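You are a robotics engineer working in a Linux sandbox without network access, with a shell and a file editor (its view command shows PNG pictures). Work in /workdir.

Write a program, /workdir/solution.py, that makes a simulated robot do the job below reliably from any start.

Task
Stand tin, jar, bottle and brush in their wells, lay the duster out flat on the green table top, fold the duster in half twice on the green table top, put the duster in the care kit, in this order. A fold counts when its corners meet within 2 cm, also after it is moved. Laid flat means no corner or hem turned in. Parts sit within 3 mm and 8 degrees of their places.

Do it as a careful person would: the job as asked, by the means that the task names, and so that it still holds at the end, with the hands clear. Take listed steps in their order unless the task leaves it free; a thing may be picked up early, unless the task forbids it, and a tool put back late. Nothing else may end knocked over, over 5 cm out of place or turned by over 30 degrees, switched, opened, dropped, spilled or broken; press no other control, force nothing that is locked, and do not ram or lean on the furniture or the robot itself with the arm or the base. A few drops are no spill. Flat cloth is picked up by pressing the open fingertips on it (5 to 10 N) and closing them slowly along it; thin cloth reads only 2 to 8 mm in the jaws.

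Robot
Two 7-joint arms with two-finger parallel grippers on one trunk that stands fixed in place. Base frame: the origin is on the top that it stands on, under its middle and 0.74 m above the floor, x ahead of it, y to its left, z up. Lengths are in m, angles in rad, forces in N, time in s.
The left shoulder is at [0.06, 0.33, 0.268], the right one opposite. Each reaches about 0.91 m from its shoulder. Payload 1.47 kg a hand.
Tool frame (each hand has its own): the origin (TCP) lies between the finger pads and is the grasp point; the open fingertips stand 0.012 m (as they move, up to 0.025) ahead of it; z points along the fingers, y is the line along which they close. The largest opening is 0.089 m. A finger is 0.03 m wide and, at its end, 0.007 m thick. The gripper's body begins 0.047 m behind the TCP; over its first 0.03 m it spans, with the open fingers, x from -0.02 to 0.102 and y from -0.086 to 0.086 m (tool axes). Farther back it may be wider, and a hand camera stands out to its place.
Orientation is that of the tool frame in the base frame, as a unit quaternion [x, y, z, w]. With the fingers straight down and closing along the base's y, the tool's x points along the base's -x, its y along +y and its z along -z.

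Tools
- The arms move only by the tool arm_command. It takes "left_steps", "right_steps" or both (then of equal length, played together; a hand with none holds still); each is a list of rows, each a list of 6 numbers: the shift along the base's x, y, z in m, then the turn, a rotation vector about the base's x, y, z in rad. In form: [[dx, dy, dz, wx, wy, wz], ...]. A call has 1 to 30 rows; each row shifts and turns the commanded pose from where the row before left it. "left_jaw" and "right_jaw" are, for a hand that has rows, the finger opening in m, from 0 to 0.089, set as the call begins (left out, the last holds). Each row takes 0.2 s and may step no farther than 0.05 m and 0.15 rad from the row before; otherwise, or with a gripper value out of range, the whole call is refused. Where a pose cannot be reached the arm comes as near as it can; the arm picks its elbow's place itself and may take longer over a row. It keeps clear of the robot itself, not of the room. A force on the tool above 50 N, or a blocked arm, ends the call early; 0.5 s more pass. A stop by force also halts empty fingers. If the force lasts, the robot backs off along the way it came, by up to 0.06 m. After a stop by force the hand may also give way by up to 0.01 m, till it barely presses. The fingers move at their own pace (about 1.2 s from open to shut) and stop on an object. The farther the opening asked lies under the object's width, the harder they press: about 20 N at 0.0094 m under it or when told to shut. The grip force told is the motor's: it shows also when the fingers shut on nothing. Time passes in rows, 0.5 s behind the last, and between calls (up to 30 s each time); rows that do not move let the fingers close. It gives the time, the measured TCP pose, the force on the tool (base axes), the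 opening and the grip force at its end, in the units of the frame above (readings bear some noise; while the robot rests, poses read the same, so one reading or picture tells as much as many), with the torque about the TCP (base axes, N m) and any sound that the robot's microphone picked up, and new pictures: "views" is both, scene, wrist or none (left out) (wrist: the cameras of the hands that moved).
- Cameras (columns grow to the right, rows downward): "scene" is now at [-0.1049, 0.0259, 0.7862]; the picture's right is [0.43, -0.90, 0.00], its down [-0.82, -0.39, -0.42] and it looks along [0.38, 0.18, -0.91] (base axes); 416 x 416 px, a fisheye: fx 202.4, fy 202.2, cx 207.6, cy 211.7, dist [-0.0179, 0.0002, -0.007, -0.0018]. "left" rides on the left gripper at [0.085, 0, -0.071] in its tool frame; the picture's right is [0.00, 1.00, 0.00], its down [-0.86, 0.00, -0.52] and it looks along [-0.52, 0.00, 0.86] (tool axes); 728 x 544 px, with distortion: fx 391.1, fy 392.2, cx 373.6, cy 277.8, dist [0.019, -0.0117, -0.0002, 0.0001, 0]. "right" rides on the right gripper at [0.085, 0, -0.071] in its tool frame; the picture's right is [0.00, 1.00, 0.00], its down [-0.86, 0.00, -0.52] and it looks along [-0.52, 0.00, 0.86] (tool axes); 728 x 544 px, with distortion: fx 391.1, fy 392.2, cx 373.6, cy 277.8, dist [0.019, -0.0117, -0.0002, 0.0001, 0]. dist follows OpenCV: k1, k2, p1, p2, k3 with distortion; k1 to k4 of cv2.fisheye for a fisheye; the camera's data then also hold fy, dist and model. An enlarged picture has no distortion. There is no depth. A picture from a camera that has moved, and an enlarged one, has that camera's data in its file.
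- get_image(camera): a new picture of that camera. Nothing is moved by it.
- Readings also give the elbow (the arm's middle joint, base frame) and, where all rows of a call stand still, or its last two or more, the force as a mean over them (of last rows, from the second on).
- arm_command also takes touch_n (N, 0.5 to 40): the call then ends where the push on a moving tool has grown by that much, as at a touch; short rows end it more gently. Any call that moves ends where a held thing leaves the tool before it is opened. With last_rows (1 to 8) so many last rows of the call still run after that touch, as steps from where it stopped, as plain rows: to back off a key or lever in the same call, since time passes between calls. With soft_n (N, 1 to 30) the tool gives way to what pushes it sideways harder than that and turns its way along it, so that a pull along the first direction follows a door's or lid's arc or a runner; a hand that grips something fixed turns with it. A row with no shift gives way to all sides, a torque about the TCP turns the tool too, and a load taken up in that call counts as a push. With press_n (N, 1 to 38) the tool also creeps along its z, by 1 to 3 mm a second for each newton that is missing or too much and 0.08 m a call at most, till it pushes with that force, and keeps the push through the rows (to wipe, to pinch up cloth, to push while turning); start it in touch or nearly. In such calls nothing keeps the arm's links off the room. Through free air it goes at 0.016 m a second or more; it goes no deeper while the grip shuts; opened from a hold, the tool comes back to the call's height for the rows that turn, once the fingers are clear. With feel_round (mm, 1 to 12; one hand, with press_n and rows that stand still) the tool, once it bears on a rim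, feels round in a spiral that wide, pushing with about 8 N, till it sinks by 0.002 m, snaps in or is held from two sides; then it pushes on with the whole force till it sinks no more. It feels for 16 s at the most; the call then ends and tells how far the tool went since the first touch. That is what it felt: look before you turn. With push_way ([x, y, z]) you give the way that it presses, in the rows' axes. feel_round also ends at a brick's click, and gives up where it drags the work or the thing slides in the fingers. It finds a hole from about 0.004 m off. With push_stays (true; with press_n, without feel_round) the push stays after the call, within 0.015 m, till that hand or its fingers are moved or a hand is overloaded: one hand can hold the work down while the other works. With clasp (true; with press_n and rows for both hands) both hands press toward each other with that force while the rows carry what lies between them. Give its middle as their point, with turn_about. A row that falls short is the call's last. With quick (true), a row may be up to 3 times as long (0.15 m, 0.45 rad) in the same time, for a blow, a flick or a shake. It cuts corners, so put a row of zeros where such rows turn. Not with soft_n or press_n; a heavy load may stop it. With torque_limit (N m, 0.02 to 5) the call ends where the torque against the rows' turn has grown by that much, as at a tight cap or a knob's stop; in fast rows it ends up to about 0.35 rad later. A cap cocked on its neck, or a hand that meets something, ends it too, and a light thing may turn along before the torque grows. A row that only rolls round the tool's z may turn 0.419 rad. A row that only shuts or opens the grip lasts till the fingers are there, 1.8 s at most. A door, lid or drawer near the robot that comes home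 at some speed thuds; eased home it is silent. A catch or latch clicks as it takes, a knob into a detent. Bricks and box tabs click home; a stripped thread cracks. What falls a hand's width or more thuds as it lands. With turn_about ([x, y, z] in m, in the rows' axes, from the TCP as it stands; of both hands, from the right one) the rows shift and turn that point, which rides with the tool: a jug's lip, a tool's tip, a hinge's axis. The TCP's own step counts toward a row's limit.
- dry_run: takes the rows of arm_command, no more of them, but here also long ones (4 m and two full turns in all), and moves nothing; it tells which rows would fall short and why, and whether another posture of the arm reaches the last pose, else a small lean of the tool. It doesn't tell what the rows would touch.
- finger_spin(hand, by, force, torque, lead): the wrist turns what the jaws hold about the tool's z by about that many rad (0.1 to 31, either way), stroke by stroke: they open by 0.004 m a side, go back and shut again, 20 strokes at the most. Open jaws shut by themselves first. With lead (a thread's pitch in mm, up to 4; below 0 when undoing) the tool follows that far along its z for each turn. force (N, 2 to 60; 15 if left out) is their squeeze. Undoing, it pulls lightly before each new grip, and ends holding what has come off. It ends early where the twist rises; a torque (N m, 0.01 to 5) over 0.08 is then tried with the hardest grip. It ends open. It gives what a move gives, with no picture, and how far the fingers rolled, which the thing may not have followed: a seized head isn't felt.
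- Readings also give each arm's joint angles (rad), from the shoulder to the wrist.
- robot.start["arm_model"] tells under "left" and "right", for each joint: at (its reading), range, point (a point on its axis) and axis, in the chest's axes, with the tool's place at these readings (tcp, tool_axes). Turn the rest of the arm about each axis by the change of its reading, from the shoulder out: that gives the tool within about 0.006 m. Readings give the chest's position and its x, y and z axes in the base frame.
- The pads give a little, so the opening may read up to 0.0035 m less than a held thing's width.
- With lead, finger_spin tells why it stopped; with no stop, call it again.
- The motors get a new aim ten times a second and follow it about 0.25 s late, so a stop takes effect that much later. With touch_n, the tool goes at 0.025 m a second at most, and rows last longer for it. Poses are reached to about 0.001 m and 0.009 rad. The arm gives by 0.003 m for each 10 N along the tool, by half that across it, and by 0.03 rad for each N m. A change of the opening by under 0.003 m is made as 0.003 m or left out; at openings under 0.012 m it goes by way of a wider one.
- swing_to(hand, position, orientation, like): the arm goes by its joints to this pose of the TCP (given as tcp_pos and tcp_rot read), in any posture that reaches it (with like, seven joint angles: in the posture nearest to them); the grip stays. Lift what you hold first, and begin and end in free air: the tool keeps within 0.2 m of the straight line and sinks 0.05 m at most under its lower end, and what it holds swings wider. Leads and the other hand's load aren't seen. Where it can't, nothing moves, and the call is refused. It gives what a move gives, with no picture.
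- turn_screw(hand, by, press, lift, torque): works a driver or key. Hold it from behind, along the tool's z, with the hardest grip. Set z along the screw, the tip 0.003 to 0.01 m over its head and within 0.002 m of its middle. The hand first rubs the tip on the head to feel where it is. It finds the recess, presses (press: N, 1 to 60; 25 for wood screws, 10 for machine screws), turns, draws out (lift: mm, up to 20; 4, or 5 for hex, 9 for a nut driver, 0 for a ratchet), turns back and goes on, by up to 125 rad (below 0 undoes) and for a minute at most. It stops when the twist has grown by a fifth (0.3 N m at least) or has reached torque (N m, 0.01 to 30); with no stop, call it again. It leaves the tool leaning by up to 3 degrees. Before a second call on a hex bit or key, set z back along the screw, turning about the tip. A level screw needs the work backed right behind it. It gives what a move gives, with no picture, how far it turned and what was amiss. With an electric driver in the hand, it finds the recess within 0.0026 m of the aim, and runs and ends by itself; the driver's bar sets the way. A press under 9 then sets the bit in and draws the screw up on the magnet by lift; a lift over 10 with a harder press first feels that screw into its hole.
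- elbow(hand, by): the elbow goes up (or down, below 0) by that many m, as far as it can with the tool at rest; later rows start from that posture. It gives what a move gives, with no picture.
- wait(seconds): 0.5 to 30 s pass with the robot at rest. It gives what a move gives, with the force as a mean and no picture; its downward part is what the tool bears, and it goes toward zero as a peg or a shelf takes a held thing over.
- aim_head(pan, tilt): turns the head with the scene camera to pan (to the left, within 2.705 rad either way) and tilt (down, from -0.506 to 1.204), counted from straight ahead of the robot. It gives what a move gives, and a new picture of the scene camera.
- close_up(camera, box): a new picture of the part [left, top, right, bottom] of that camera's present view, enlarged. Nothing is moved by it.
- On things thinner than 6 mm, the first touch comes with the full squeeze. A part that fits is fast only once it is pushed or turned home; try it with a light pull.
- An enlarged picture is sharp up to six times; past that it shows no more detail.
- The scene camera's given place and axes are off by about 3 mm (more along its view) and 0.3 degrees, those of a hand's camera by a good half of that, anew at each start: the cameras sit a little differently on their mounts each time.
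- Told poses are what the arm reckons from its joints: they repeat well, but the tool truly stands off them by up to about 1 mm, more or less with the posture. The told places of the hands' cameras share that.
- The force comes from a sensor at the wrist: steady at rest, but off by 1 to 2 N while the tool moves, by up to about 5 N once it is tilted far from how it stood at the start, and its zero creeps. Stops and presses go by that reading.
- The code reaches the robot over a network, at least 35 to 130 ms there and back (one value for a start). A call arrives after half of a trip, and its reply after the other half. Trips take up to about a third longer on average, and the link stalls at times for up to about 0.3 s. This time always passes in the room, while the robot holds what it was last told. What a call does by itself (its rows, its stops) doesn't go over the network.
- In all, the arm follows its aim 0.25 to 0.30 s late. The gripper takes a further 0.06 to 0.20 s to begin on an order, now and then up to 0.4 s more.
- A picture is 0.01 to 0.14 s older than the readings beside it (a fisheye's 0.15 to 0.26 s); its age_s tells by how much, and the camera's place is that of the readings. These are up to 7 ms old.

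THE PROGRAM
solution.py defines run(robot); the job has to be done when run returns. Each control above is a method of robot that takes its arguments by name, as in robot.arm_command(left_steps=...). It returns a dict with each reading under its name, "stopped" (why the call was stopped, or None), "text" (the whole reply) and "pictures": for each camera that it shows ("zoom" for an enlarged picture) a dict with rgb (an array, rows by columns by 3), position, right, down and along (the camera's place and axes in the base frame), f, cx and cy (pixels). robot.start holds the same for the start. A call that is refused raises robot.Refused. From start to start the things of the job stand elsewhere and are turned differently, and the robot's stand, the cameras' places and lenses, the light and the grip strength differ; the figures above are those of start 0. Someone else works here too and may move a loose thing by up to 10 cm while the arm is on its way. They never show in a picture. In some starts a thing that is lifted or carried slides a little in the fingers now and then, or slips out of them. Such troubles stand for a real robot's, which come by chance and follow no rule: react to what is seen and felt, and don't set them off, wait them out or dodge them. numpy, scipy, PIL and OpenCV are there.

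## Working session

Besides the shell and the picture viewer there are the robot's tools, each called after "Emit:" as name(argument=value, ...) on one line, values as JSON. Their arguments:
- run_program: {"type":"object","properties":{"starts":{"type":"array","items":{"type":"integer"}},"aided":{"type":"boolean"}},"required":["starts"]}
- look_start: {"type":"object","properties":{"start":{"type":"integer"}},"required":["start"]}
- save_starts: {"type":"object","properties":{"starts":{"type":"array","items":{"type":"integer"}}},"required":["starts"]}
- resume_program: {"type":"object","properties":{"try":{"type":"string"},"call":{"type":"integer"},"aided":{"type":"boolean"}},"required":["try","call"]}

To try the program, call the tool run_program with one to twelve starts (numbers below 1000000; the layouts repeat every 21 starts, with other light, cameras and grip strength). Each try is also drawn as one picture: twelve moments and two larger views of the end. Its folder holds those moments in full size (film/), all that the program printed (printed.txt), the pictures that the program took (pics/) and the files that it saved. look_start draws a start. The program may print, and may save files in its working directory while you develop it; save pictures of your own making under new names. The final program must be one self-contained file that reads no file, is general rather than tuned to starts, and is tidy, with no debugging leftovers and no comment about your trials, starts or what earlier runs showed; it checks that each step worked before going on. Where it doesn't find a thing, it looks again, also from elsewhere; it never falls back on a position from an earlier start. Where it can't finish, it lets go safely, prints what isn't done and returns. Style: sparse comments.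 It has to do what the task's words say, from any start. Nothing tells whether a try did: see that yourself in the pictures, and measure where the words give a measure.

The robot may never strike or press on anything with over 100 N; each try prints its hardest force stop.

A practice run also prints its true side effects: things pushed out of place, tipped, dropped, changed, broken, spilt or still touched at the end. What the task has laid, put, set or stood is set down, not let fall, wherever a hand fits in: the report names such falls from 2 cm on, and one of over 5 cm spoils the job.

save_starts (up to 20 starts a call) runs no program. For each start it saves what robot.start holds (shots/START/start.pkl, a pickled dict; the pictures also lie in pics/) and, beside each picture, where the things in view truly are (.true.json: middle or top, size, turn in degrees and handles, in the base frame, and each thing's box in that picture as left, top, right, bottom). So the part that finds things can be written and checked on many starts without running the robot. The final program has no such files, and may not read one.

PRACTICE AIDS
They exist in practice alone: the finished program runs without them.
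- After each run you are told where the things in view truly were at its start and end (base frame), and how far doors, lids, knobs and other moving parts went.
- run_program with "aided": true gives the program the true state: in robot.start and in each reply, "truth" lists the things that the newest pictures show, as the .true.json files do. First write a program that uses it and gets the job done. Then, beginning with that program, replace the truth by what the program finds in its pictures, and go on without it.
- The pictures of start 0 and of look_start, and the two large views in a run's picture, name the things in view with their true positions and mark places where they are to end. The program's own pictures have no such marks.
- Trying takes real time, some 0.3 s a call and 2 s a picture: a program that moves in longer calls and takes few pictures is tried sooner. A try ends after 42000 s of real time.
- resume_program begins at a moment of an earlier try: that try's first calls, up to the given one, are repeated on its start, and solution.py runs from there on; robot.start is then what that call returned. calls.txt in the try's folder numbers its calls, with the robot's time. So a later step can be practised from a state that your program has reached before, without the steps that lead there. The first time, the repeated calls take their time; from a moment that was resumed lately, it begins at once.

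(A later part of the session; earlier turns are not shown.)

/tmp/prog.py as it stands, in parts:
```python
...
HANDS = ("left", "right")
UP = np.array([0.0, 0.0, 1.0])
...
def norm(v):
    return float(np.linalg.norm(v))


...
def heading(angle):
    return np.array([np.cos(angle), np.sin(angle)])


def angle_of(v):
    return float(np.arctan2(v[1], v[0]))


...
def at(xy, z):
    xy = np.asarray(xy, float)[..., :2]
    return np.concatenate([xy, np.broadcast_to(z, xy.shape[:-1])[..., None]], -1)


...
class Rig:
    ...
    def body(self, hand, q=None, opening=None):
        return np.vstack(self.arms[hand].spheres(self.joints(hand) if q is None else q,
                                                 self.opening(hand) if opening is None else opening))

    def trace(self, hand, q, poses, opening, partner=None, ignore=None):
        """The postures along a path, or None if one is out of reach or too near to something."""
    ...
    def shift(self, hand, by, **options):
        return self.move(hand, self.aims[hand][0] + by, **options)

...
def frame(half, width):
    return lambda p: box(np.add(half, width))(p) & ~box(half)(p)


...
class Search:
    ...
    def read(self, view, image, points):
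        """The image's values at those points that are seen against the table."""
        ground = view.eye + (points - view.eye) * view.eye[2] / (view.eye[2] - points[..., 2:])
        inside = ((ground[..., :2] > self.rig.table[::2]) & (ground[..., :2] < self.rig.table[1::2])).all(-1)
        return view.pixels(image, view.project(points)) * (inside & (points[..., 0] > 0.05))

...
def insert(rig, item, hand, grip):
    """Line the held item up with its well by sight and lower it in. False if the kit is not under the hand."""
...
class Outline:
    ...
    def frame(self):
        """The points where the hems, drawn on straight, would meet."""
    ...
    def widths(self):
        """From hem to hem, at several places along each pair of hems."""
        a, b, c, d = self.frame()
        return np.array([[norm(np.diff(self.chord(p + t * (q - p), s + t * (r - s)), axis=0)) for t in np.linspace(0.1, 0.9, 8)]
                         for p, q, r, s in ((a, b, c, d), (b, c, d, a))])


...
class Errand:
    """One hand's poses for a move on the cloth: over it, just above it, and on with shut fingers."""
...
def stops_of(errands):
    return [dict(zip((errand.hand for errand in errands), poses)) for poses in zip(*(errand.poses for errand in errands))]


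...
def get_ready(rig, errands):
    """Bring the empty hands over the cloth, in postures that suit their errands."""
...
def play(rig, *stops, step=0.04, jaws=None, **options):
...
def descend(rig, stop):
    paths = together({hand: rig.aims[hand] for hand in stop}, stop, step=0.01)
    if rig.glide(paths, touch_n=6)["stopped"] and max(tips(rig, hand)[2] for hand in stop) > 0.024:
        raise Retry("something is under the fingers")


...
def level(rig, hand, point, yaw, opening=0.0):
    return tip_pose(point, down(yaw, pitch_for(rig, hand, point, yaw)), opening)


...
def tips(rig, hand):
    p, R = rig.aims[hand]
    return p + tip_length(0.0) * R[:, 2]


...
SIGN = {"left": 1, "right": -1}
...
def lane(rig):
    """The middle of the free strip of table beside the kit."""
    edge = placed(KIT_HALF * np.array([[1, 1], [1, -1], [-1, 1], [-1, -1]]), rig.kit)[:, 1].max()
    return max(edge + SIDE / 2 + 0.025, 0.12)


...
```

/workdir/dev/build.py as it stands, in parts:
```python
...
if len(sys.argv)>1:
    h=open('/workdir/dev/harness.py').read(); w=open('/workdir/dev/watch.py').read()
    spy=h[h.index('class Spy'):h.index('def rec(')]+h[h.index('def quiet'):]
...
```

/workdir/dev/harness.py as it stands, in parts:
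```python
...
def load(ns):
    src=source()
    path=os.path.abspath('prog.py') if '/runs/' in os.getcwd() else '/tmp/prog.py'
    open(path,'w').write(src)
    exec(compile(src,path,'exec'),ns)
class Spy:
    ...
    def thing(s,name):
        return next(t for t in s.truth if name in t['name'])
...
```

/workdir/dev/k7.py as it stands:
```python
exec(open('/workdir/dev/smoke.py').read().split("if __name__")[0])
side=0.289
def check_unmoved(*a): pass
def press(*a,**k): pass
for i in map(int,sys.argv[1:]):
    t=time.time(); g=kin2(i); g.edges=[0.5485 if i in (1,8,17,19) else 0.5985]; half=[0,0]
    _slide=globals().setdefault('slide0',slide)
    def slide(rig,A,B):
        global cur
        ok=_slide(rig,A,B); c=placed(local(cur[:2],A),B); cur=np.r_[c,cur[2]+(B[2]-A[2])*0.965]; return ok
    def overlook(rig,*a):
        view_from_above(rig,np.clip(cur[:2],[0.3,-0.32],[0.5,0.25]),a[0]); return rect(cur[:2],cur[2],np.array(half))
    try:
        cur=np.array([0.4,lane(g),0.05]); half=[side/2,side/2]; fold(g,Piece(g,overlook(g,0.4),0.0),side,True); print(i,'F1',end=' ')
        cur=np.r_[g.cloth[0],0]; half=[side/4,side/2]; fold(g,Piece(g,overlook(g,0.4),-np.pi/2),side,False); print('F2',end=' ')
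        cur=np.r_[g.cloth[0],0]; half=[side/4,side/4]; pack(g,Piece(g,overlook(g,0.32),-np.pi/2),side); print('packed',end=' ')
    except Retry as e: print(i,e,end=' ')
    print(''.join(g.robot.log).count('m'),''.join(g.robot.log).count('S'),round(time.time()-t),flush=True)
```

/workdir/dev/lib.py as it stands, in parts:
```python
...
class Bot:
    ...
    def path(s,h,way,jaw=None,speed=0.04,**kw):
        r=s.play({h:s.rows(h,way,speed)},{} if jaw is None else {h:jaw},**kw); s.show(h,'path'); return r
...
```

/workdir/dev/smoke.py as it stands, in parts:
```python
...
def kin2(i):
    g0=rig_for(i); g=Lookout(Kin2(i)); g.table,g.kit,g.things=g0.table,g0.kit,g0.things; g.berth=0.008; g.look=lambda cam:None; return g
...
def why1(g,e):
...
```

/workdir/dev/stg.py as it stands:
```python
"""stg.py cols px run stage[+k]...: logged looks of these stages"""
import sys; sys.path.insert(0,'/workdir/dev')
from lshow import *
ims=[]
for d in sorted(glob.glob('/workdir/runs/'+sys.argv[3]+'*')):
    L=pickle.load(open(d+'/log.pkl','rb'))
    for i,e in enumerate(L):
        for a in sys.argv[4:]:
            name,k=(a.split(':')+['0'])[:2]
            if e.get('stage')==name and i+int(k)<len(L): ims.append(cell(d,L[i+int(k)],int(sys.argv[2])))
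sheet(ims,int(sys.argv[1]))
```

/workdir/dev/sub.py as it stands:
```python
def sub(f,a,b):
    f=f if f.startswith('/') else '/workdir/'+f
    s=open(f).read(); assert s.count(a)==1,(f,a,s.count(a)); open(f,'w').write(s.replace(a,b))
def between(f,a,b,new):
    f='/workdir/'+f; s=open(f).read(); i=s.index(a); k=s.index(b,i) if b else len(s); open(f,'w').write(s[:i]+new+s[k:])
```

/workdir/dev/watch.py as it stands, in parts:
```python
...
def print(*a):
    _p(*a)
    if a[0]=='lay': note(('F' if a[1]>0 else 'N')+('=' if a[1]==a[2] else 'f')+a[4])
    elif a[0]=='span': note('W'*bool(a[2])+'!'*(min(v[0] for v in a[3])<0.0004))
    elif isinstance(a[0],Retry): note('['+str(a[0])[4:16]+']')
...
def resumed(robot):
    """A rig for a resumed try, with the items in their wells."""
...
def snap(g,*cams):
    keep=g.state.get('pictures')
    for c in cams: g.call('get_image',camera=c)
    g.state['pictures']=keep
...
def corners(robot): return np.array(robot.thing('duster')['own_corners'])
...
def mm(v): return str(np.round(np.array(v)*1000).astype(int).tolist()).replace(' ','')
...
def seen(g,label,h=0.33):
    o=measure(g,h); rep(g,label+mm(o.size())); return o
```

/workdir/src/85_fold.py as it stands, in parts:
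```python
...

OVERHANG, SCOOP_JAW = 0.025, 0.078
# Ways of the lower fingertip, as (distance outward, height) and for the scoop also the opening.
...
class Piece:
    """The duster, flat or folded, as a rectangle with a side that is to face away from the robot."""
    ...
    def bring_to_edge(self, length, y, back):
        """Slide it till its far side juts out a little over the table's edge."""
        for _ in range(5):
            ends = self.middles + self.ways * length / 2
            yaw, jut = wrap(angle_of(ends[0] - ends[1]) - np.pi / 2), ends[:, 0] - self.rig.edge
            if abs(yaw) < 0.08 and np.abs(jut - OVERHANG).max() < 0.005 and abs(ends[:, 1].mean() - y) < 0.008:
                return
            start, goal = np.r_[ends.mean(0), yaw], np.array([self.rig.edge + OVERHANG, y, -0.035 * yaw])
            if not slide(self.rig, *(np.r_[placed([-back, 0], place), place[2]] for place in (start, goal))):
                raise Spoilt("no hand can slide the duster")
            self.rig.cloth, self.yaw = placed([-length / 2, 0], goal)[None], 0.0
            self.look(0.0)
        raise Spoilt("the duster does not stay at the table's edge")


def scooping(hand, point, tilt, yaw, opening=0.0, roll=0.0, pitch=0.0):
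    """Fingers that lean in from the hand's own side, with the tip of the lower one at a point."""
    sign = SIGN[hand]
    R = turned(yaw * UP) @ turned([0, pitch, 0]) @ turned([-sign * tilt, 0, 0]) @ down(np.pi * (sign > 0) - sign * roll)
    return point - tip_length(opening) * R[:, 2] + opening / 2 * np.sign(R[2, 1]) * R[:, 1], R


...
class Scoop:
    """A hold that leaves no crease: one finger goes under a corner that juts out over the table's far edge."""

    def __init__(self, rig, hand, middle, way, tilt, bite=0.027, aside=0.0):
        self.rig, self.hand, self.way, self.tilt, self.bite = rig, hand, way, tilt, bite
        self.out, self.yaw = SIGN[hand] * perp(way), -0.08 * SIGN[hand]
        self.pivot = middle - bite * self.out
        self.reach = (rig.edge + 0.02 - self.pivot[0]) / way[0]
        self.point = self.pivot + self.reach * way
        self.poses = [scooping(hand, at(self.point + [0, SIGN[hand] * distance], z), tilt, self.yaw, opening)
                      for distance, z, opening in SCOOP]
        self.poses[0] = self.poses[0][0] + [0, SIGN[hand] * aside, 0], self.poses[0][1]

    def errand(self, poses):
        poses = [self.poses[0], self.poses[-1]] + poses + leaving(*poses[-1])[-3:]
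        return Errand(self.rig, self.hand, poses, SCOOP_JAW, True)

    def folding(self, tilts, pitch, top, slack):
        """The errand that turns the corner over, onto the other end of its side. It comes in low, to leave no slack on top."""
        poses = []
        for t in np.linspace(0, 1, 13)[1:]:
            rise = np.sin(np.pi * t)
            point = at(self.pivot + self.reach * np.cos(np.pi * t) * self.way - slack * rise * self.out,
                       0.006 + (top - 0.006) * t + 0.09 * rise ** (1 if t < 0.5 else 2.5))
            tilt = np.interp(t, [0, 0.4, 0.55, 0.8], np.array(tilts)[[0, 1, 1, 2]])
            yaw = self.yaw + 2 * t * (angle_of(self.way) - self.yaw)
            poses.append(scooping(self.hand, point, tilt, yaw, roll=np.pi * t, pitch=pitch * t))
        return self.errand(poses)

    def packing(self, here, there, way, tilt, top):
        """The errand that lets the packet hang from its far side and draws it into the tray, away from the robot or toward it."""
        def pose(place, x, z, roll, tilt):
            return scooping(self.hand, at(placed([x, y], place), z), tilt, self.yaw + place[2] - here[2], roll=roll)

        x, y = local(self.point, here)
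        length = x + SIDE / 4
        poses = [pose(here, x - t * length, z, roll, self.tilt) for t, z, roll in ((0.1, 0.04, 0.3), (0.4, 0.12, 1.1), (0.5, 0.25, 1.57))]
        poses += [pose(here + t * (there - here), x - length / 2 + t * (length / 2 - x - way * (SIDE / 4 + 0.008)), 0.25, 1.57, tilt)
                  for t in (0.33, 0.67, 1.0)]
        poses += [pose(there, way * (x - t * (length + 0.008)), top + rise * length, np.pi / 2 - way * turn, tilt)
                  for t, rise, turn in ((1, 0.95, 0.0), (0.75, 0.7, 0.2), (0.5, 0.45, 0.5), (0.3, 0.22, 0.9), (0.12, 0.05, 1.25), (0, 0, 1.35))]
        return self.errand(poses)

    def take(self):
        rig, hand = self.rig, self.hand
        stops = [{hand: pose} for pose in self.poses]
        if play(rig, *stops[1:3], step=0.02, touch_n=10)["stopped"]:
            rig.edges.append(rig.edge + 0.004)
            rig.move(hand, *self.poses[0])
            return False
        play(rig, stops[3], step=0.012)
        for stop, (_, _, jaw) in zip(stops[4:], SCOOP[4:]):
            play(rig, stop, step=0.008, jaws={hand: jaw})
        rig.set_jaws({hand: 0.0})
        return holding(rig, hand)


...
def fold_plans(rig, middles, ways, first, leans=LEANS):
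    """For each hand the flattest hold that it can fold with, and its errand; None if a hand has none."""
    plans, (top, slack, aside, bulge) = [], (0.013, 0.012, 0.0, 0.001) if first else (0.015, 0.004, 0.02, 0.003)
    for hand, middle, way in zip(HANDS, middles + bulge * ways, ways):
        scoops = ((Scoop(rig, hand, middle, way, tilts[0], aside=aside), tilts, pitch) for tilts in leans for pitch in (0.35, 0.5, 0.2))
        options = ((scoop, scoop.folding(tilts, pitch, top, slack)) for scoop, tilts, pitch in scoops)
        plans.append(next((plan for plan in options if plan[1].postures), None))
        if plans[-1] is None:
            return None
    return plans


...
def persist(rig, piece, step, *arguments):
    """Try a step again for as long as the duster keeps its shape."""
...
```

```bash
cd /workdir && ls runs/125_start167 runs/126_start149; cat runs/125_start167/printed.txt | head; cat solution.py | head -30; for r in 118_start130 119_start130 120_start130 121_start130 122_start129; do echo $r; grep '^##' runs/$r/trace.txt | cut -c1-230 | head -30; done
```

```text
runs/125_start167:
calls.txt
film
film.png
printed.txt
solution.py

runs/126_start149:
calls.txt
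film
film.png
printed.txt
solution.py
09:22:56
09:23:06
import sys; sys.path.insert(0,'/workdir/dev')
import harness,time
def run(robot):
    print(time.strftime('%X')); robot.wait(seconds=20); print(time.strftime('%X'))
118_start130
## look n=2 area 1.002 sides [284 282 286 288] 0.96 (array([-0.,  4.,  0.,  4.]), array([284., 289.]), array([289., 293.]))
## look n=4 area 1.004 sides [284 284 285 289] 0.96 (array([ 0.,  4., -1.,  3.]), array([285., 289.]), array([287., 294.]))
## side 0.28799999999899994 [np.float64(0.5985), np.float64(0.598)] [[271,269],[253,-20],[542,-39],[555,249]] [[542,-39,8],[555,246,1],[264,264,4],[257,-22,1]]
## look n=18 area 0.950 sides [279 278 275 287] 0.95 (array([ 3., -1.,  4., -9.]), array([284., 269.]), array([292., 281.]))
## look n=28 area 0.929 sides [271 280 269 287] 0.93 (array([ 0., -1.,  4., -5.]), array([284., 266.]), array([292., 270.]))
## took right tilt 0.8 edge 0.5995 True n 42 [[621,-16,24],[614,264,-12],[330,260,5],[337,-23,1]] tips [[617,246,58],[619,4,4]] [779,15]
## took left tilt 0.7 edge 0.5995 True n 48 [[621,-16,24],[618,252,22],[330,260,5],[337,-23,1]] tips [[619,236,4],[619,4,4]] [15,15]
## down n 51 [[340,-12,34],[339,252,33],[326,259,6],[339,-23,1]] tips [[338,237,13],[341,7,13]] [15,15]
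## off n 65 [[335,-23,1],[334,263,8],[325,259,4],[339,-23,1]] tips [[336,262,99],[338,-19,100]] [217,217]
## look n=70 area 0.513 sides [143 280 141 296] 0.51 
## F1[151,301] 03:4/4[-4,0,0] 12:10/11[9,4,4] top 0.017
## look n=86 area 0.474 sides [270 142 268 139] 0.49 
## took right tilt 0.8 edge 0.5995 True n 97 [[626,30,31],[340,26,5],[340,20,3],[624,38,22]] tips [[617,171,62],[619,55,5]] [779,19]
## took left tilt 0.8 edge 0.5995 True n 103 [[626,30,31],[340,27,5],[340,20,3],[624,38,22]] tips [[619,140,5],[620,55,6]] [19,19]
## down n 109 [[346,28,47],[339,27,6],[340,20,3],[342,38,39]] tips [[350,139,22],[349,53,22]] [19,19]
## off n 111 [[319,20,10],[339,27,5],[340,20,2],[324,25,13]] tips [[348,165,109],[347,28,108]] [220,220]
## look n=120 area 0.268 sides [145 137 148 146] 0.25 
## F2[151,157] 21/22 [[-12,-3,10],[9,4,5],[10,-3,2],[-7,2,13]] top 0.02
## look n=130 area 0.276 sides [147 155 133 150] 0.28 
## took right tilt 0.75 edge 0.5995 True n 141 [[626,26,38],[618,44,19],[624,47,16],[623,31,35]] tips [[369,240,306],[619,56,5]] [889,30]
## pack0 n 143 [[558,63,191],[551,80,171],[557,83,168],[555,67,188]] tips [[369,240,306],[553,93,160]] [889,27]
## pack2 n 145 [[504,-3,262],[496,14,241],[502,16,238],[500,1,258]] tips [[369,240,306],[499,26,228]] [889,27]
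## pack4 n 147 [[393,-135,264],[386,-120,242],[392,-118,239],[389,-131,260]] tips [[369,240,306],[389,-110,228]] [889,27]
## pack6 n 149 [[439,-175,213],[432,-160,190],[438,-158,187],[436,-171,209]] tips [[369,240,306],[435,-149,177]] [889,27]
## pack8 n 151 [[493,-221,169],[486,-206,147],[492,-205,144],[490,-217,165]] tips [[369,240,306],[489,-196,133]] [889,27]
## pack10 n 153 [[524,-248,96],[517,-233,74],[523,-231,70],[520,-244,92]] tips [[369,240,306],[520,-223,60]] [889,27]
## pack12 n 155 [[528,-251,55],[522,-236,33],[528,-235,30],[525,-247,51]] tips [[369,240,306],[524,-227,18]] [889,30]
## down n 156 [[528,-251,55],[522,-236,33],[528,-235,30],[525,-247,51]] tips [[369,240,306],[524,-227,18]] [889,30]
## off n 158 [[542,-270,17],[527,-251,16],[533,-249,11],[540,-260,17]] tips [[369,240,306],[524,-251,103]] [889,220]
## look n=162 area 0.162 sides [145 138  59 116] 0.17 
119_start130
## look n=2 area 0.475 sides [269 141 267 140] 0.49 
## took right tilt 0.8 edge 0.5995 True n 13 [[627,31,28],[344,26,4],[344,20,3],[625,35,23]] tips [[617,172,63],[619,55,4]] [779,19]
## took left tilt 0.8 edge 0.5995 True n 19 [[627,32,28],[344,26,4],[344,20,3],[625,35,23]] tips [[619,141,4],[619,55,4]] [19,19]
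## c0 n 21 [[583,31,94],[344,26,4],[344,20,3],[583,36,90]] tips [[581,140,72],[579,56,72]] [19,19]
## c3 n 25 [[483,28,119],[344,26,4],[344,20,3],[484,35,117]] tips [[487,137,101],[483,57,100]] [19,19]
## c6 n 32 [[384,34,76],[344,26,5],[344,20,3],[382,40,73]] tips [[394,137,51],[387,56,51]] [19,19]
## c9 n 34 [[342,32,41],[337,28,5],[337,21,3],[338,38,37]] tips [[355,139,15],[347,54,15]] [23,19]
## down n 35 [[342,32,41],[337,28,5],[337,21,3],[338,38,37]] tips [[355,139,15],[347,54,15]] [23,19]
## off n 37 [[318,26,9],[338,28,4],[338,21,2],[321,28,13]] tips [[352,165,102],[345,28,102]] [224,220]
## look n=46 area 0.262 sides [134 150 147 145] 0.25 
## F2[152,152] 21/22 [[-11,0,9],[9,2,4],[9,-5,2],[-8,2,13]] top 0.019
## look n=57 area 0.264 sides [148 146 127 148] 0.26 
## look n=67 area 0.265 sides [148 130 146 148] 0.26 
## took right tilt 0.8 edge 0.5995 True n 80 [[622,28,27],[622,46,9],[628,50,6],[623,32,25]] tips [[616,177,62],[619,51,5]] [775,30]
## took left tilt 0.8 edge 0.5995 True n 86 [[622,29,27],[622,46,10],[628,50,6],[623,32,25]] tips [[620,146,5],[620,51,5]] [30,30]
## c0 n 88 [[549,31,268],[547,52,254],[547,61,257],[548,33,264]] tips [[550,145,249],[546,55,249]] [27,27]
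## c3 n 90 [[382,-253,270],[380,-235,254],[379,-226,256],[380,-252,267]] tips [[377,-139,251],[379,-232,249]] [27,27]
## c6 n 93 [[450,-256,108],[451,-239,92],[455,-230,92],[449,-254,105]] tips [[451,-140,87],[451,-237,87]] [27,27]
## c9 n 95 [[522,-254,47],[525,-241,28],[533,-236,26],[521,-252,44]] tips [[524,-138,24],[525,-237,24]] [30,30]
## down n 96 [[522,-254,47],[525,-241,28],[533,-236,26],[521,-252,44]] tips [[524,-138,24],[525,-237,24]] [30,30]
## off n 98 [[536,-280,16],[535,-259,10],[535,-257,9],[537,-268,16]] tips [[529,-104,108],[529,-271,111]] [220,224]
## look n=103 area 0.239 sides [140 128 156 127] 0.24 
## look n=105 area 0.239 sides [139 126 156 127] 0.24 
## tray[135,162] 23/24 [[0,-14,16],[-1,7,10],[-1,9,9],[1,-2,16]] top 0.036
## [[-91,-77],[-70,-75],[-68,-75],[-79,-78]]
120_start130
## look n=2 area 0.475 sides [268 143 267 141] 0.49 
## down n 22 [[342,31,40],[339,27,5],[339,20,3],[339,37,35]] tips [[351,139,15],[348,53,15]] [19,19] 0.04
## CRASH ns/120_start130/prog.py", line 440, in eased     return function(*arguments)   File "/workdir/runs/120_start130/prog.py", line 2015, in take_across     slip_out(rig, [errand.hand for errand in errands])     ~~~~~~~~^^^^^^
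121_start130
## look n=2 area 0.478 sides [269 143 269 140] 0.49 
## down n 24 [[353,31,38],[330,27,6],[330,21,2],[350,37,35]] tips [[354,139,15],[350,54,15]] [19,19] 0.038
## off n 29 [[336,22,9],[329,30,3],[330,23,2],[339,30,10]] tips [[365,164,101],[362,29,102]] [220,220] 0.018
## look n=36 area 0.266 sides [144 139 147 144] 0.26 
## F2[149,152] 11/14 [[3,-4,9],[-5,4,3],[-4,-3,2],[6,4,10]] top 0.018
122_start129
## look n=2 area 0.989 sides [286 250 289 283] 0.96 (array([-5., 18.,  4.,  4.]), array([269., 284.]), array([289., 294.]))
## look n=4 area 0.991 sides [284 249 290 284] 0.96 (array([-5., 19.,  4.,  4.]), array([269., 283.]), array([290., 293.]))
## wipe -1.58 [[311,273,7],[352,18,1],[596,-26,1],[594,268,4]]
## look n=30 area 0.986 sides [286 286 272 281] 0.95 (array([ 4., -4., 11.,  4.]), array([282., 279.]), array([289., 288.]))
## wipe 3.08 [[270,-2,6],[560,-9,2],[581,265,1],[298,283,4]]
## look n=65 area 0.993 sides [285 278 282 280] 0.96 (array([-2., 13.,  4.,  3.]), array([283., 285.]), array([290., 292.]))
## wipe -1.49 [[567,287,4],[281,249,1],[305,-31,1],[589,5,4]]
## look n=91 area 0.965 sides [285 273 282 274] 0.93 (array([-2., 12.,  2.,  3.]), array([279., 278.]), array([287., 291.]))
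## True [[319,312,1],[272,26,1],[541,-35,2],[589,246,3]] [np.float64(0.5995), np.float64(0.5995), np.float64(0.5995), np.float64(0.599), np.float64(0.6005)]
```

```bash
cd /workdir && grep -h '^## \(strip\|packet\|tray\)' runs/124_*/trace.txt | cut -c1-150; python dev/stg.py 4 400 124 strip
```

```text
## strip- 03:38/42[1,-38,-18] 12:20/20[-13,-15,0] top 0.019
## strip+ 03:21/22[4,-21,-4] 12:14/14[-7,-12,0] top 0.013
## packet+ 20/21 [[-1,1,11],[3,-6,1],[-10,6,1],[9,0,8]] top 0.028
## tray+ 19/19 [[-2,-3,16],[4,6,6],[-6,-10,6],[2,5,13]] top 0.043
## strip- 03:2/2[-1,2,0] 12:14/20[-13,-5,-14] top 0.017
## strip- 01:15/15[0,-15,-2] 23:20/27[20,-1,18] top 0.027
## strip- 03:4/13[3,3,12] 12:19/20[16,10,6] top 0.016
## strip+ 01:22/23[-20,-10,-6] 23:7/7[6,4,1] top 0.019
## packet- 29/32 [[4,-12,22],[7,18,10],[-7,-1,10],[-5,-6,11]] top 0.022
## strip- 03:24/27[-21,-12,-11] 12:15/19[-14,6,-11] top 0.021
## strip+ 01:6/11[4,-5,9] 23:17/19[-17,0,9] top 0.016
## packet+ 25/26 [[-1,0,5],[-6,-4,1],[4,-10,1],[2,15,7]] top 0.026
## tray- 21/24 [[0,-2,11],[1,-2,6],[10,4,6],[-11,1,18]] top 0.039
## strip+ 01:2/3[2,-1,2] 23:6/9[-5,-4,-7] top 0.017
## packet+ 26/29 [[2,-10,5],[15,2,13],[-7,2,2],[-11,7,2]] top 0.018
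## tray+ 32/32 [[5,7,11],[-4,19,14],[0,-13,14],[0,-13,17]] top 0.048
## strip+ 03:3/3[3,0,0] 12:23/25[18,-15,10] top 0.018
## packet- 29/29 [[6,-1,9],[-5,11,2],[-15,-6,1],[14,-5,5]] top 0.026
## strip- 01:17/20[-10,14,-10] 23:11/12[9,7,4] top 0.017
## strip+ 03:16/16[1,16,-2] 12:11/11[-11,1,-3] top 0.015
## packet+ 15/20 [[-8,-3,6],[7,0,19],[-1,5,12],[3,-2,7]] top 0.023
## tray+ 18/20 [[5,-9,10],[2,9,19],[-9,-2,19],[2,2,11]] top 0.034
## strip+ 01:16/16[-14,-7,5] 23:5/6[-5,-1,-3] top 0.031
## packet+ 16/16 [[3,-5,12],[-4,9,8],[-2,0,16],[3,-4,14]] top 0.025
## tray- 12/12 [[3,-2,20],[-5,-5,18],[4,3,21],[0,4,20]] top 0.042
## strip- 03:4/4[2,3,0] 12:9/11[8,4,7] top 0.013
## strip- 03:15/15[-4,14,0] 12:23/29[-22,-5,-18] top 0.019
## strip+ 03:30/31[-28,-11,-8] 12:5/6[-5,-2,3] top 0.025
## packet- 31/38 [[0,-13,25],[2,-12,16],[-5,8,1],[4,18,3]] top 0.025
```

View /workdir/viz/m.png

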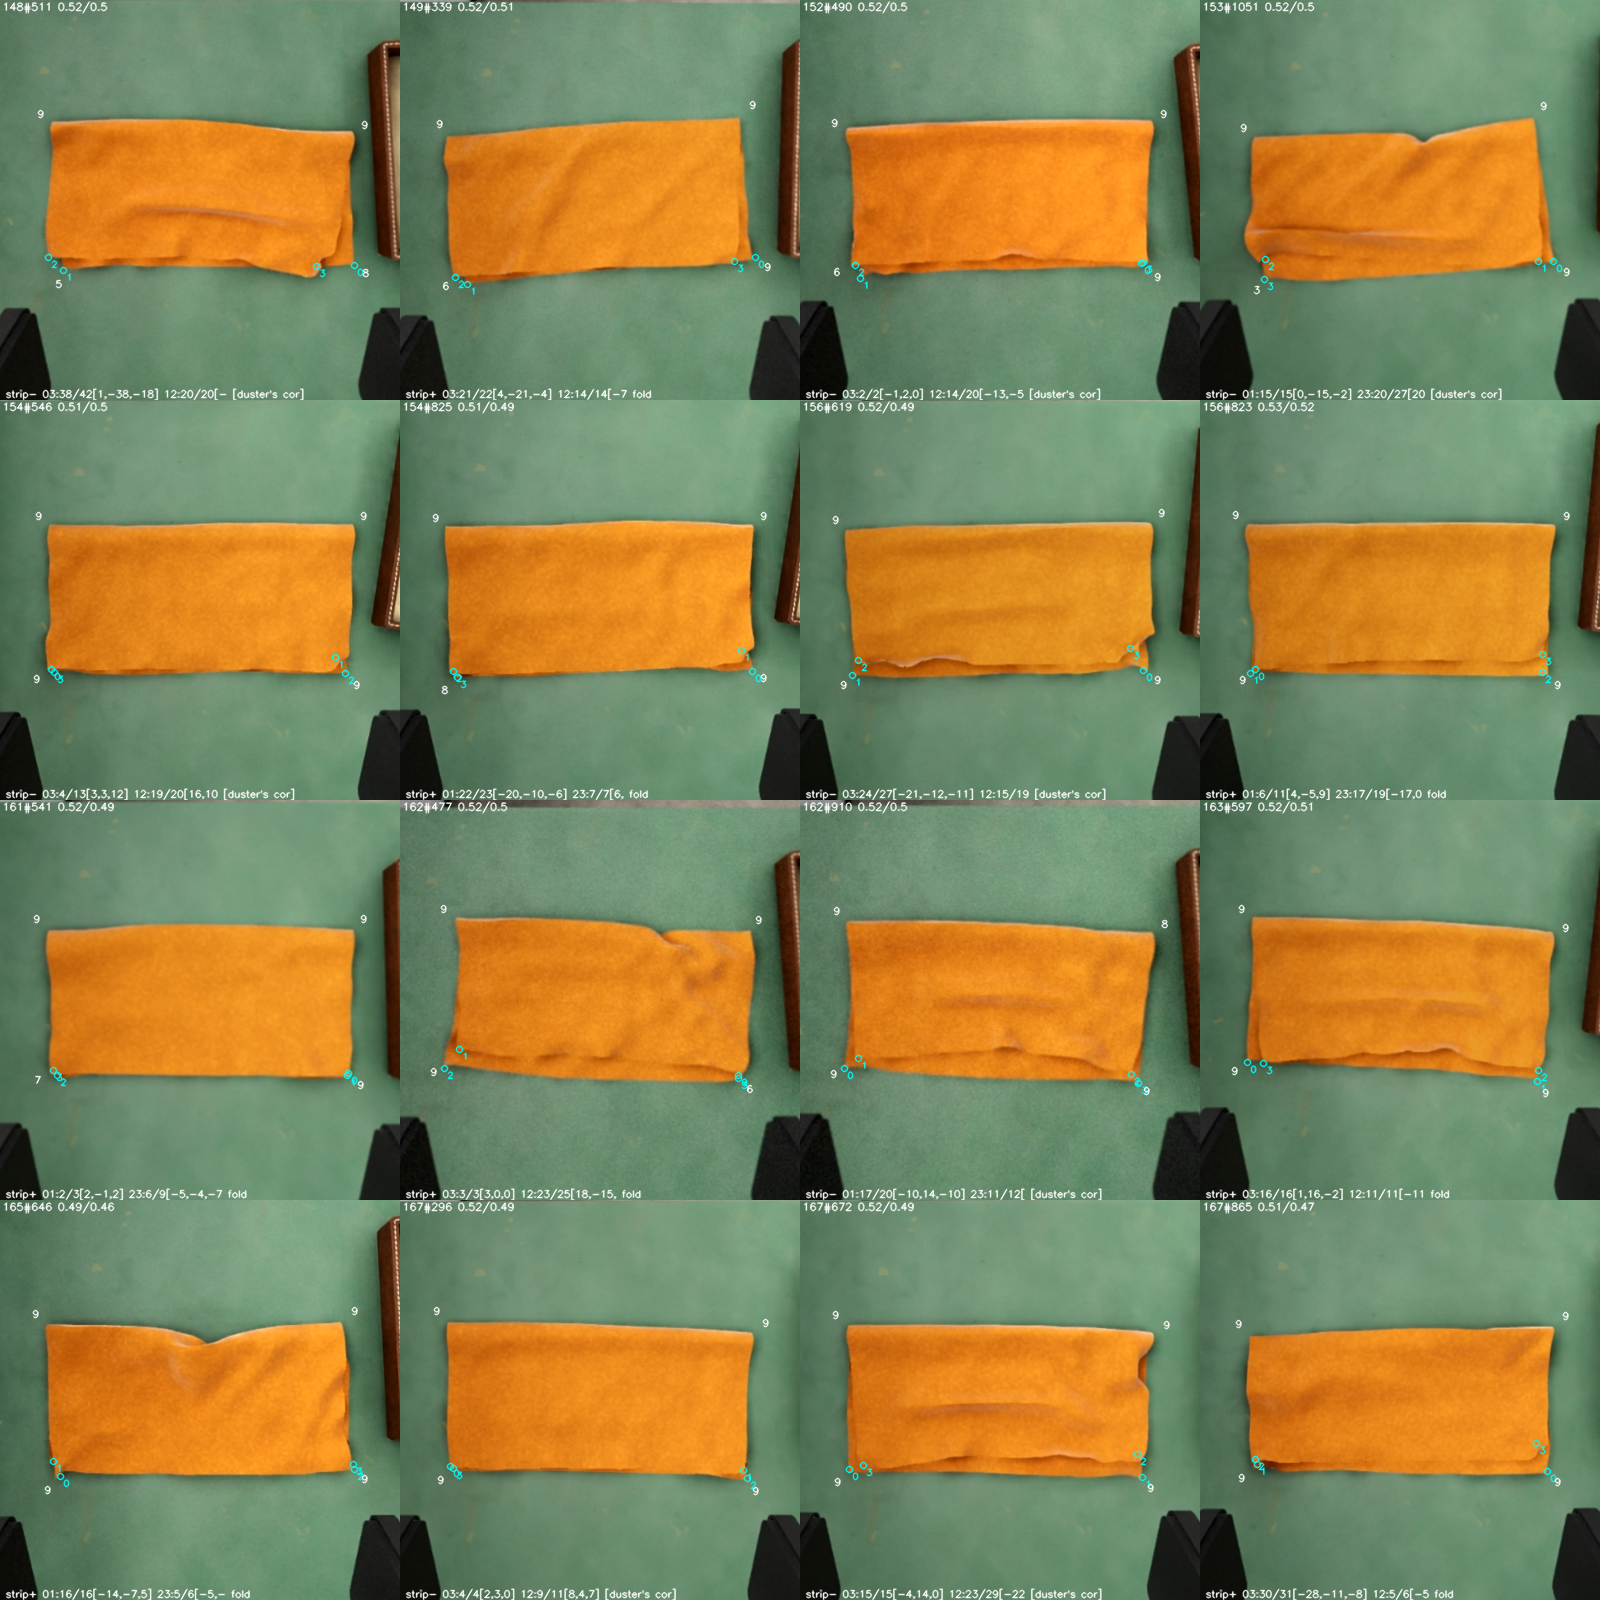

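```bash
cd /workdir && cat > /tmp/e.py <<'EOF'
import sys; sys.path.insert(0,'/workdir/dev')
from sub import *
f='src/85_fold.py'
between(f,'OVERHANG, SCOOP_JAW','LEAVE =','''OVERHANG, SCOOP_JAW = 0.018, 0.078
# Ways of the lower fingertip, as (distance outward, height), and for the scoop with the distance ahead and the opening.
SCOOP = ((0.042, 0.04, 0, SCOOP_JAW), (0.042, -0.052, 0, SCOOP_JAW), (-0.004, -0.052, 0, SCOOP_JAW), (-0.004, -0.044, 0, SCOOP_JAW),
         (0.006, -0.022, 0.006, SCOOP_JAW), (0.001, -0.004, 0.001, SCOOP_JAW), (0, -0.001, 0, 0.045), (0, 0.002, 0, 0.006))
''')
sub(f,"self.reach = (rig.edge + 0.02 - self.pivot[0]) / way[0]","self.reach = (rig.edge + 0.0185 - self.pivot[0]) / way[0]")
sub(f,"""at(self.point + [0, SIGN[hand] * distance], z), tilt, self.yaw, opening)
                      for distance, z, opening in SCOOP]""","""at(self.point + [ahead, SIGN[hand] * distance], z), tilt, self.yaw, opening)
                      for distance, z, ahead, opening in SCOOP]""")
between(f,'    def folding(self','    def packing','''    def folding(self, tilts, pitch, top, slack, roundness):
        """The errand that turns the corner over, onto the other end of its side, by a way that neither pulls nor pushes the rest."""
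        poses = []
        for t in np.linspace(0, 1, 13)[1:]:
            along, rise = heading(np.pi * t) / np.linalg.norm(heading(np.pi * t), roundness)
            point = at(self.pivot + self.reach * along * self.way - slack * np.sin(np.pi * t) * self.out,
                       (0.006 + (top - 0.006) * t) * (1 - rise) + (self.reach + 0.002) * rise)
            tilt = np.interp(t, [0, 0.4, 0.55, 0.8], np.array(tilts)[[0, 1, 1, 2]])
            yaw = self.yaw + 2 * t * (angle_of(self.way) - self.yaw)
            poses.append(scooping(self.hand, point, tilt, yaw, roll=np.pi * t, pitch=pitch * t))
        return self.errand(poses)

''')
sub(f,"""        play(rig, stops[3], step=0.012)
        for stop, (_, _, jaw) in zip(stops[4:], SCOOP[4:]):""","""        play(rig, *stops[3:-2], step=0.012)
        for stop, (*_, jaw) in zip(stops[-2:], SCOOP[-2:]):""")
sub(f,"plans, (top, slack, aside, bulge) = [], (0.013, 0.012, 0.0, 0.001) if first else (0.015, 0.004, 0.02, 0.003)",
      "plans, (aside, bulge, *arc) = [], (0.0, 0.001, 0.013, 0.012, 1.3) if first else (0.02, 0.003, 0.015, 0.004, 1.5)")
sub(f,"scoop.folding(tilts, pitch, top, slack)","scoop.folding(tilts, pitch, *arc)")
sub(f,"np.abs(jut - OVERHANG).max() < 0.005","np.abs(jut - OVERHANG).max() < 0.004")
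EOF
python /tmp/e.py
cat > dev/c1.py <<'EOF'
import sys; sys.path.insert(0,'/workdir/dev')
import harness,traceback,time; harness.load(globals()); exec(open('/workdir/dev/watch.py').read())
def st(g,label,*cams):
    snap(g,*(cams or ('scene',))); print(label,'n',g.robot.n,mm(corners(g.robot)),'tips',mm([tips(g,h) for h in HANDS]),mm([g.opening(h)*10 for h in HANDS]),g.robot.thing('duster')['top_z'])
_t=Scoop.take
def _take(s):
    st(s.rig,'before'); ok=_t(s); st(s.rig,f'took {s.hand} tilt {s.tilt} edge {s.rig.edge:.4f} {ok}'); return ok
Scoop.take=_take
_s=slip_out
def slip_out(g,hands):
    _s(g,hands); st(g,'off')
_c=convey
def convey(g,*stops,step=0.03):
    for k in range(0,len(stops),3): _c(g,*stops[k:k+3],step=step); st(g,f'c{k+3}','scene','left','right')
def crease(g,o):
    q=o.frame(); far=q[np.argsort(q[:,0])[2:]]; far=far[np.argsort(-far[:,1])]
    for t in ((0.17,0.83),(0.3,0.7)):
        es=[Errand(g,h,[level(g,h,at(far[0]+u*(far[1]-far[0])-[0.025,0],z),0.0,0.07) for z in (0.06,0.02,0.06)],0.07,True) for h,u in zip(HANDS,t)]
        for e in es:
            if get_ready(g,[e]):
                descend(g,stops_of([e])[2]); press(g,[e.hand],8); st(g,'pressed'); g.shift(e.hand,0.05*UP); st(g,'lifted')
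def run(robot):
    robot,g=resumed(robot); g.berth=0.008; g.cloth=np.array([[0.45,0.12]])
    import re; n=os.getcwd().split('start')[-1]
    ms=re.findall(r'## mount \[(.*?)\]',open(f'/workdir/runs/124_start{n}/trace.txt').read())
    g.mounts={h:np.array(m.split(),float)/1000 for h,m in zip(('right','left'),ms)}
    try: exec(open('/workdir/dev/body.py').read(),globals()|locals())
    except Exception: print('CRASH',traceback.format_exc()[-900:].replace('\n',' '))
EOF
cat > dev/body.py <<'EOF'
overlook(g); o=overlook(g); side=np.median(o.widths()); print('side',side,g.edges,mm(o.frame()),mm(corners(robot)))
persist(g,Piece(g,o,0.0),fold,side,True); o=seen(g,'F1',0.39)
crease(g,o); o=seen(g,'F1c',0.39)
persist(g,Piece(g,o,-np.pi/2),fold,side,False); o=seen(g,'F2',0.32)
EOF
grep '## mount' runs/124_start149/trace.txt; cp dev/c1.py solution.py; python dev/k7.py 2
```

```text
## mount [ 0.  -0.3  2.3  0.4 -0.7 -0.4] 3 1.0265555490867988
## mount [ 2.7 -1.1 -1.1 -0.3 -0.3 -0.4] 3 0.8606785891974479
2 F1 F2 packed 91 4 24
```

Emit:
resume_program(try="124_start149", call=296, aided=true)

```text
start 149: the program ran to its end; ended at 777 s after 112 calls; force stops 0; side effects: none; picture: runs/127_start149/film.png
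truly, at the start (base frame, m): care kit middle [0.446, -0.211, 0.015], turned 89.0 degrees; horsehair brush middle [0.196, -0.072, 0.018], turned -155.0 degrees; balm tin middle [0.058, -0.196, 0.014], turned 173.0 degrees; wax jar middle [0.232, -0.367, 0.021], turned 79.0 degrees; lotion bottle middle [0.296, -0.381, 0.042], turned 95.0 degrees; duster middle [0.375, 0.19, 0.02], its own corners [[0.407, 0.06, 0.001], [0.388, 0.19, 0.001], [0.276, 0.295, 0.001], [0.43, 0.174, 0.021]], 20% lying open; green table top top [0.25, 0.012, 0.0], turned 0.0 degrees; care kit top [0.447, -0.161, 0.005], turned 89.0 degrees
truly, at the end (base frame, m): care kit middle [0.446, -0.211, 0.015], turned 89.0 degrees; horsehair brush middle [0.443, -0.309, 0.03], turned 179.0 degrees; balm tin middle [0.506, -0.299, 0.026], turned 116.0 degrees; wax jar middle [0.38, -0.286, 0.033], turned 55.0 degrees; lotion bottle middle [0.377, -0.331, 0.054], turned -164.0 degrees; duster middle [0.482, 0.116, 0.001], its own corners [[0.336, -0.033, 0.002], [0.338, 0.256, 0.001], [0.623, 0.249, -0.022], [0.608, -0.015, -0.026]], 91% lying open; green table top top [0.25, 0.012, 0.0], turned 0.0 degrees; care kit top [0.447, -0.16, 0.005], turned 89.0 degrees
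```

```bash
cd /workdir; grep '^##' runs/127_*/trace.txt | cut -c1-250; tail -2 runs/127_*/trace.txt | cut -c1-100
```

```text
## look n=2 area 1.014 sides [289 286 284 282] 0.96 (array([-2.,  3.,  2.,  5.]), array([284., 289.]), array([295., 293.]))
## look n=4 area 1.011 sides [289 288 284 282] 0.96 (array([-4.,  4.,  2.,  4.]), array([284., 289.]), array([294., 292.]))
## side 0.28999999999899884 [np.float64(0.5995), np.float64(0.59875)] [[546,262],[257,263],[260,-28],[550,-18]] [[261,-29,2],[256,261,1],[547,265,10],[548,-17,1]]
## look n=21 area 1.004 sides [293 279 281 285] 0.98 (array([-1.,  3.,  1.,  7.]), array([282., 286.]), array([289., 295.]))
## look n=32 area 0.999 sides [281 280 285 292] 0.97 (array([ 3.,  1., 10., -2.]), array([280., 283.]), array([295., 289.]))
## before n 37 [[326,-24,2],[325,260,1],[618,265,9],[611,-22,-5]] tips [[615,243,58],[615,-2,57]] [777,780] 0.009
## took right tilt 0.65 edge 0.5995 False n 43 [[351,-36,2],[326,256,1],[619,271,8],[612,15,-30]] tips [[615,243,58],[618,7,4]] [777,0] 0.02
## off n 45 [[351,-36,2],[326,256,1],[619,271,8],[612,15,-30]] tips [[615,243,57],[620,-18,90]] [777,220] 0.02
## the duster's corner is not between the fingers
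## look n=50 area 0.925 sides [293 288 259 260] 0.9 (array([ 6.,  3.,  2., -1.]), array([268., 260.]), array([290., 291.]))
## look n=64 area 0.946 sides [289 284 264 264] 0.92 (array([ 4.,  4.,  2., -5.]), array([274., 265.]), array([292., 286.]))
## look n=75 area 0.939 sides [285 285 263 265] 0.92 (array([ 6.,  3.,  2., -1.]), array([275., 266.]), array([290., 287.]))
## look n=86 area 0.935 sides [268 286 263 269] 0.92 (array([6., 3., 2., 0.]), array([276., 264.]), array([292., 287.]))
## look n=99 area 0.933 sides [284 266 271 266] 0.92 (array([ 3.,  2., -0.,  4.]), array([265., 277.]), array([287., 292.]))
## look n=112 area 0.922 sides [282 264 268 266] 0.91 (array([4., 3., 0., 2.]), array([264., 277.]), array([285., 290.]))
## CRASH Traceback (most recent call last):   File "solution.py", line 27, in run     try: exec(open('/workdir/dev/body.py').read(),globals()|locals())          ~~~~^^^^^^^^^^^^^^^^^^^^^^^^^^^^^^^^^^^^^^^^^^^^^^^^^^^^^^^^   File "<string>", line 2, i
## look n=112 area 0.922 sides [282 264 268 266] 0.91 (array([4., 3., 0., 2.]), array([264., 277.]),
## CRASH Traceback (most recent call last):   File "solution.py", line 27, in run     try: exec(open
```

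```bash
cd /workdir && cat > /tmp/e.py <<'EOF'
import sys; sys.path.insert(0,'/workdir/dev')
from sub import *
f='src/85_fold.py'
between(f,'OVERHANG, SCOOP_JAW','LEAVE =','''OVERHANG, SCOOP_JAW = 0.018, 0.088
# The way of the lower fingertip out from under the cloth, as (distance outward, height).
''')
between(f,"        self.poses = [scooping(hand, at(self.point + [ahead","        self.poses[0] =",'''        low = 0.012 - SCOOP_JAW * np.sin(tilt)
        # Outward, ahead, up and the opening: the finger follows a drooping corner out as it lifts it.
        way = ((0.042, 0, 0.04, SCOOP_JAW), (0.042, 0, low, SCOOP_JAW), (0, 0, low, SCOOP_JAW), (0.006, 0.005, -0.02, SCOOP_JAW),
               (0.001, 0.001, -0.004, SCOOP_JAW), (0, 0, -0.001, 0.045), (0, 0, 0.002, 0.006))
        self.jaws = [jaw for *_, jaw in way]
        self.poses = [scooping(hand, at(self.point + [x, SIGN[hand] * y], z), tilt, self.yaw, jaw) for y, x, z, jaw in way]
''')
sub(f,"for stop, (*_, jaw) in zip(stops[-2:], SCOOP[-2:]):","for stop, jaw in zip(stops[-2:], self.jaws[-2:]):")
sub(f,"bite=0.027","bite=0.024")
EOF
python /tmp/e.py
cat > dev/k11.py <<'EOF'
exec(open('/workdir/dev/smoke.py').read().split("if __name__")[0])
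side=0.289
for i in map(int,sys.argv[1:]):
    g=kin2(i); g.edges=[0.5485 if i in (1,8,17,19) else 0.5985]; s=f'{i} wall {g.table[3]:.3f} kit {g.kit[:2].round(2)} lane {lane(g):.3f}'
    for h in HANDS:
        m=np.array([g.edge+OVERHANG-side/2,lane(g)+SIGN[h]*side/2]); w=np.array([1.,0]); s+=' | '+h
        base=[0.55,0.6,0.5]
        for k in range(3):
            last=''
            for t in (1.2,1.1,1.0,0.9,0.8,0.7,0.6,0.5,0.4):
                tl=list(base); tl[k]=t; sc=Scoop(g,h,m,w,tl[0])
                es=[sc.folding(tl,p,0.013,0.012,1.3) for p in (0.35,0.5,0.2)]
                if any(e.postures for e in es): break
                last=why1(g,es[0]).split(' ')[0]
            s+=f' {t} ({last})'
    print(s,flush=True)
EOF
(python dev/k11.py 0 1 2 3 4 5 6 7 8 9 10 > /tmp/a.txt &  python dev/k11.py 11 12 13 14 15 16 17 18 19 20 > /tmp/b.txt; wait; cat /tmp/a.txt /tmp/b.txt)
```

```text
0 wall 0.475 kit [ 0.48 -0.27] lane 0.120 | left 0.7 () 0.8 (0.8:wall@7) 0.6 (0.8:wall@15) | right 1.0 (-0.0:low@3) 1.2 () 0.9 (-0.0:slack@126)
1 wall 0.530 kit [ 0.4 -0.2] lane 0.132 | left 1.0 () 1.1 (0.8:wall@7) 0.8 (0.8:wall@15) | right 1.1 (-0.0:low@2) 1.2 () 0.6 (-0.0:slack@136)
2 wall 0.480 kit [ 0.45 -0.21] lane 0.120 | left 0.8 () 0.8 (0.8:wall@7) 0.6 (0.8:wall@15) | right 0.4 (-0.0:slack@146) 0.4 (-0.0:slack@146) 0.4 (-0.0:slack@146)
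3 wall 0.480 kit [ 0.48 -0.28] lane 0.120 | left 0.8 () 0.8 (0.8:wall@7) 0.6 (0.8:wall@15) | right 0.9 (-0.0:low@2) 1.2 () 0.9 (-0.0:slack@126)
4 wall 0.470 kit [ 0.46 -0.24] lane 0.120 | left 0.7 () 0.8 (0.8:wall@6) 0.6 (0.8:wall@15) | right 1.1 (-0.0:low@2) 1.2 () 0.9 (-0.0:slack@126)
5 wall 0.525 kit [ 0.45 -0.15] lane 0.180 | left 0.7 () 0.8 (0.8:wall@6) 0.6 (0.8:wall@15) | right 1.1 (-0.0:low@2) 1.2 () 0.6 (-0.0:slack@136)
6 wall 0.485 kit [ 0.46 -0.22] lane 0.120 | left 0.8 () 0.9 (0.8:wall@6) 0.7 (0.8:wall@15) | right 1.1 (-0.0:low@2) 1.2 () 0.9 (-0.0:slack@126)
7 wall 0.480 kit [ 0.46 -0.22] lane 0.121 | left 0.8 () 0.8 (0.8:wall@7) 0.6 (0.8:wall@15) | right 1.1 (-0.0:low@2) 1.2 () 0.9 (-0.0:slack@126)
8 wall 0.525 kit [ 0.4  -0.14] lane 0.180 | left 0.7 () 0.8 (0.8:wall@6) 0.6 (0.8:wall@15) | right 0.4 (-0.0:slack@146) 0.4 (-0.0:slack@146) 0.4 (-0.0:slack@146)
9 wall 0.480 kit [ 0.46 -0.22] lane 0.120 | left 0.8 () 0.8 (0.8:wall@7) 0.6 (0.8:wall@15) | right 1.1 (-0.0:low@2) 1.2 () 0.9 (-0.0:slack@126)
10 wall 0.485 kit [ 0.44 -0.26] lane 0.120 | left 0.8 () 0.9 (0.8:wall@6) 0.7 (0.8:wall@15) | right 1.1 (-0.0:low@2) 1.2 () 0.9 (-0.0:slack@126)
11 wall 0.480 kit [ 0.45 -0.26] lane 0.120 | left 0.8 () 0.8 (0.8:wall@7) 0.6 (0.8:wall@15) | right 1.1 (-0.0:low@2) 1.2 () 0.9 (-0.0:slack@126)
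12 wall 0.475 kit [ 0.47 -0.17] lane 0.157 | left 0.4 (0.8:wall@16) 0.4 (0.8:wall@16) 0.4 (0.8:wall@16) | right 1.1 (-0.0:low@2) 1.2 () 0.9 (-0.0:slack@126)
13 wall 0.480 kit [ 0.46 -0.26] lane 0.120 | left 0.8 () 0.8 (0.8:wall@7) 0.6 (0.8:wall@15) | right 1.1 (-0.0:low@2) 1.2 () 0.7 (-0.0:slack@126)
14 wall 0.480 kit [ 0.44 -0.21] lane 0.120 | left 0.8 () 0.8 (0.8:wall@7) 0.6 (0.8:wall@15) | right 1.1 (-0.0:low@2) 1.2 () 0.6 (-0.0:slack@136)
15 wall 0.525 kit [ 0.46 -0.21] lane 0.120 | left 1.0 () 1.2 () 0.9 (0.8:wall@15) | right 1.1 (-0.0:low@2) 1.2 () 0.6 (-0.0:slack@136)
16 wall 0.475 kit [ 0.45 -0.19] lane 0.140 | left 0.6 () 0.7 (0.8:wall@6) 0.5 (0.8:wall@15) | right 1.1 (-0.0:low@2) 1.2 () 0.9 (-0.0:slack@126)
17 wall 0.530 kit [ 0.42 -0.2 ] lane 0.120 | left 1.0 () 1.2 () 0.9 (0.8:wall@15) | right 1.1 (-0.0:low@2) 1.2 () 0.9 (-0.0:slack@126)
18 wall 0.480 kit [ 0.47 -0.19] lane 0.134 | left 0.7 () 0.8 (0.8:wall@6) 0.6 (0.8:wall@15) | right 1.1 (-0.0:low@2) 1.2 () 0.9 (-0.0:slack@126)
19 wall 0.535 kit [ 0.36 -0.11] lane 0.217 | left 0.4 (0.8:wall@16) 0.4 (0.8:wall@16) 0.4 (0.8:wall@16) | right 0.4 (-0.0:ground@14) 0.4 (-0.0:ground@14) 0.4 (-0.0:ground@14)
20 wall 0.480 kit [ 0.44 -0.25] lane 0.120 | left 0.8 () 0.8 (0.8:wall@7) 0.6 (0.8:wall@15) | right 1.1 (-0.0:low@2) 1.2 () 0.7 (-0.0:slack@126)
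```

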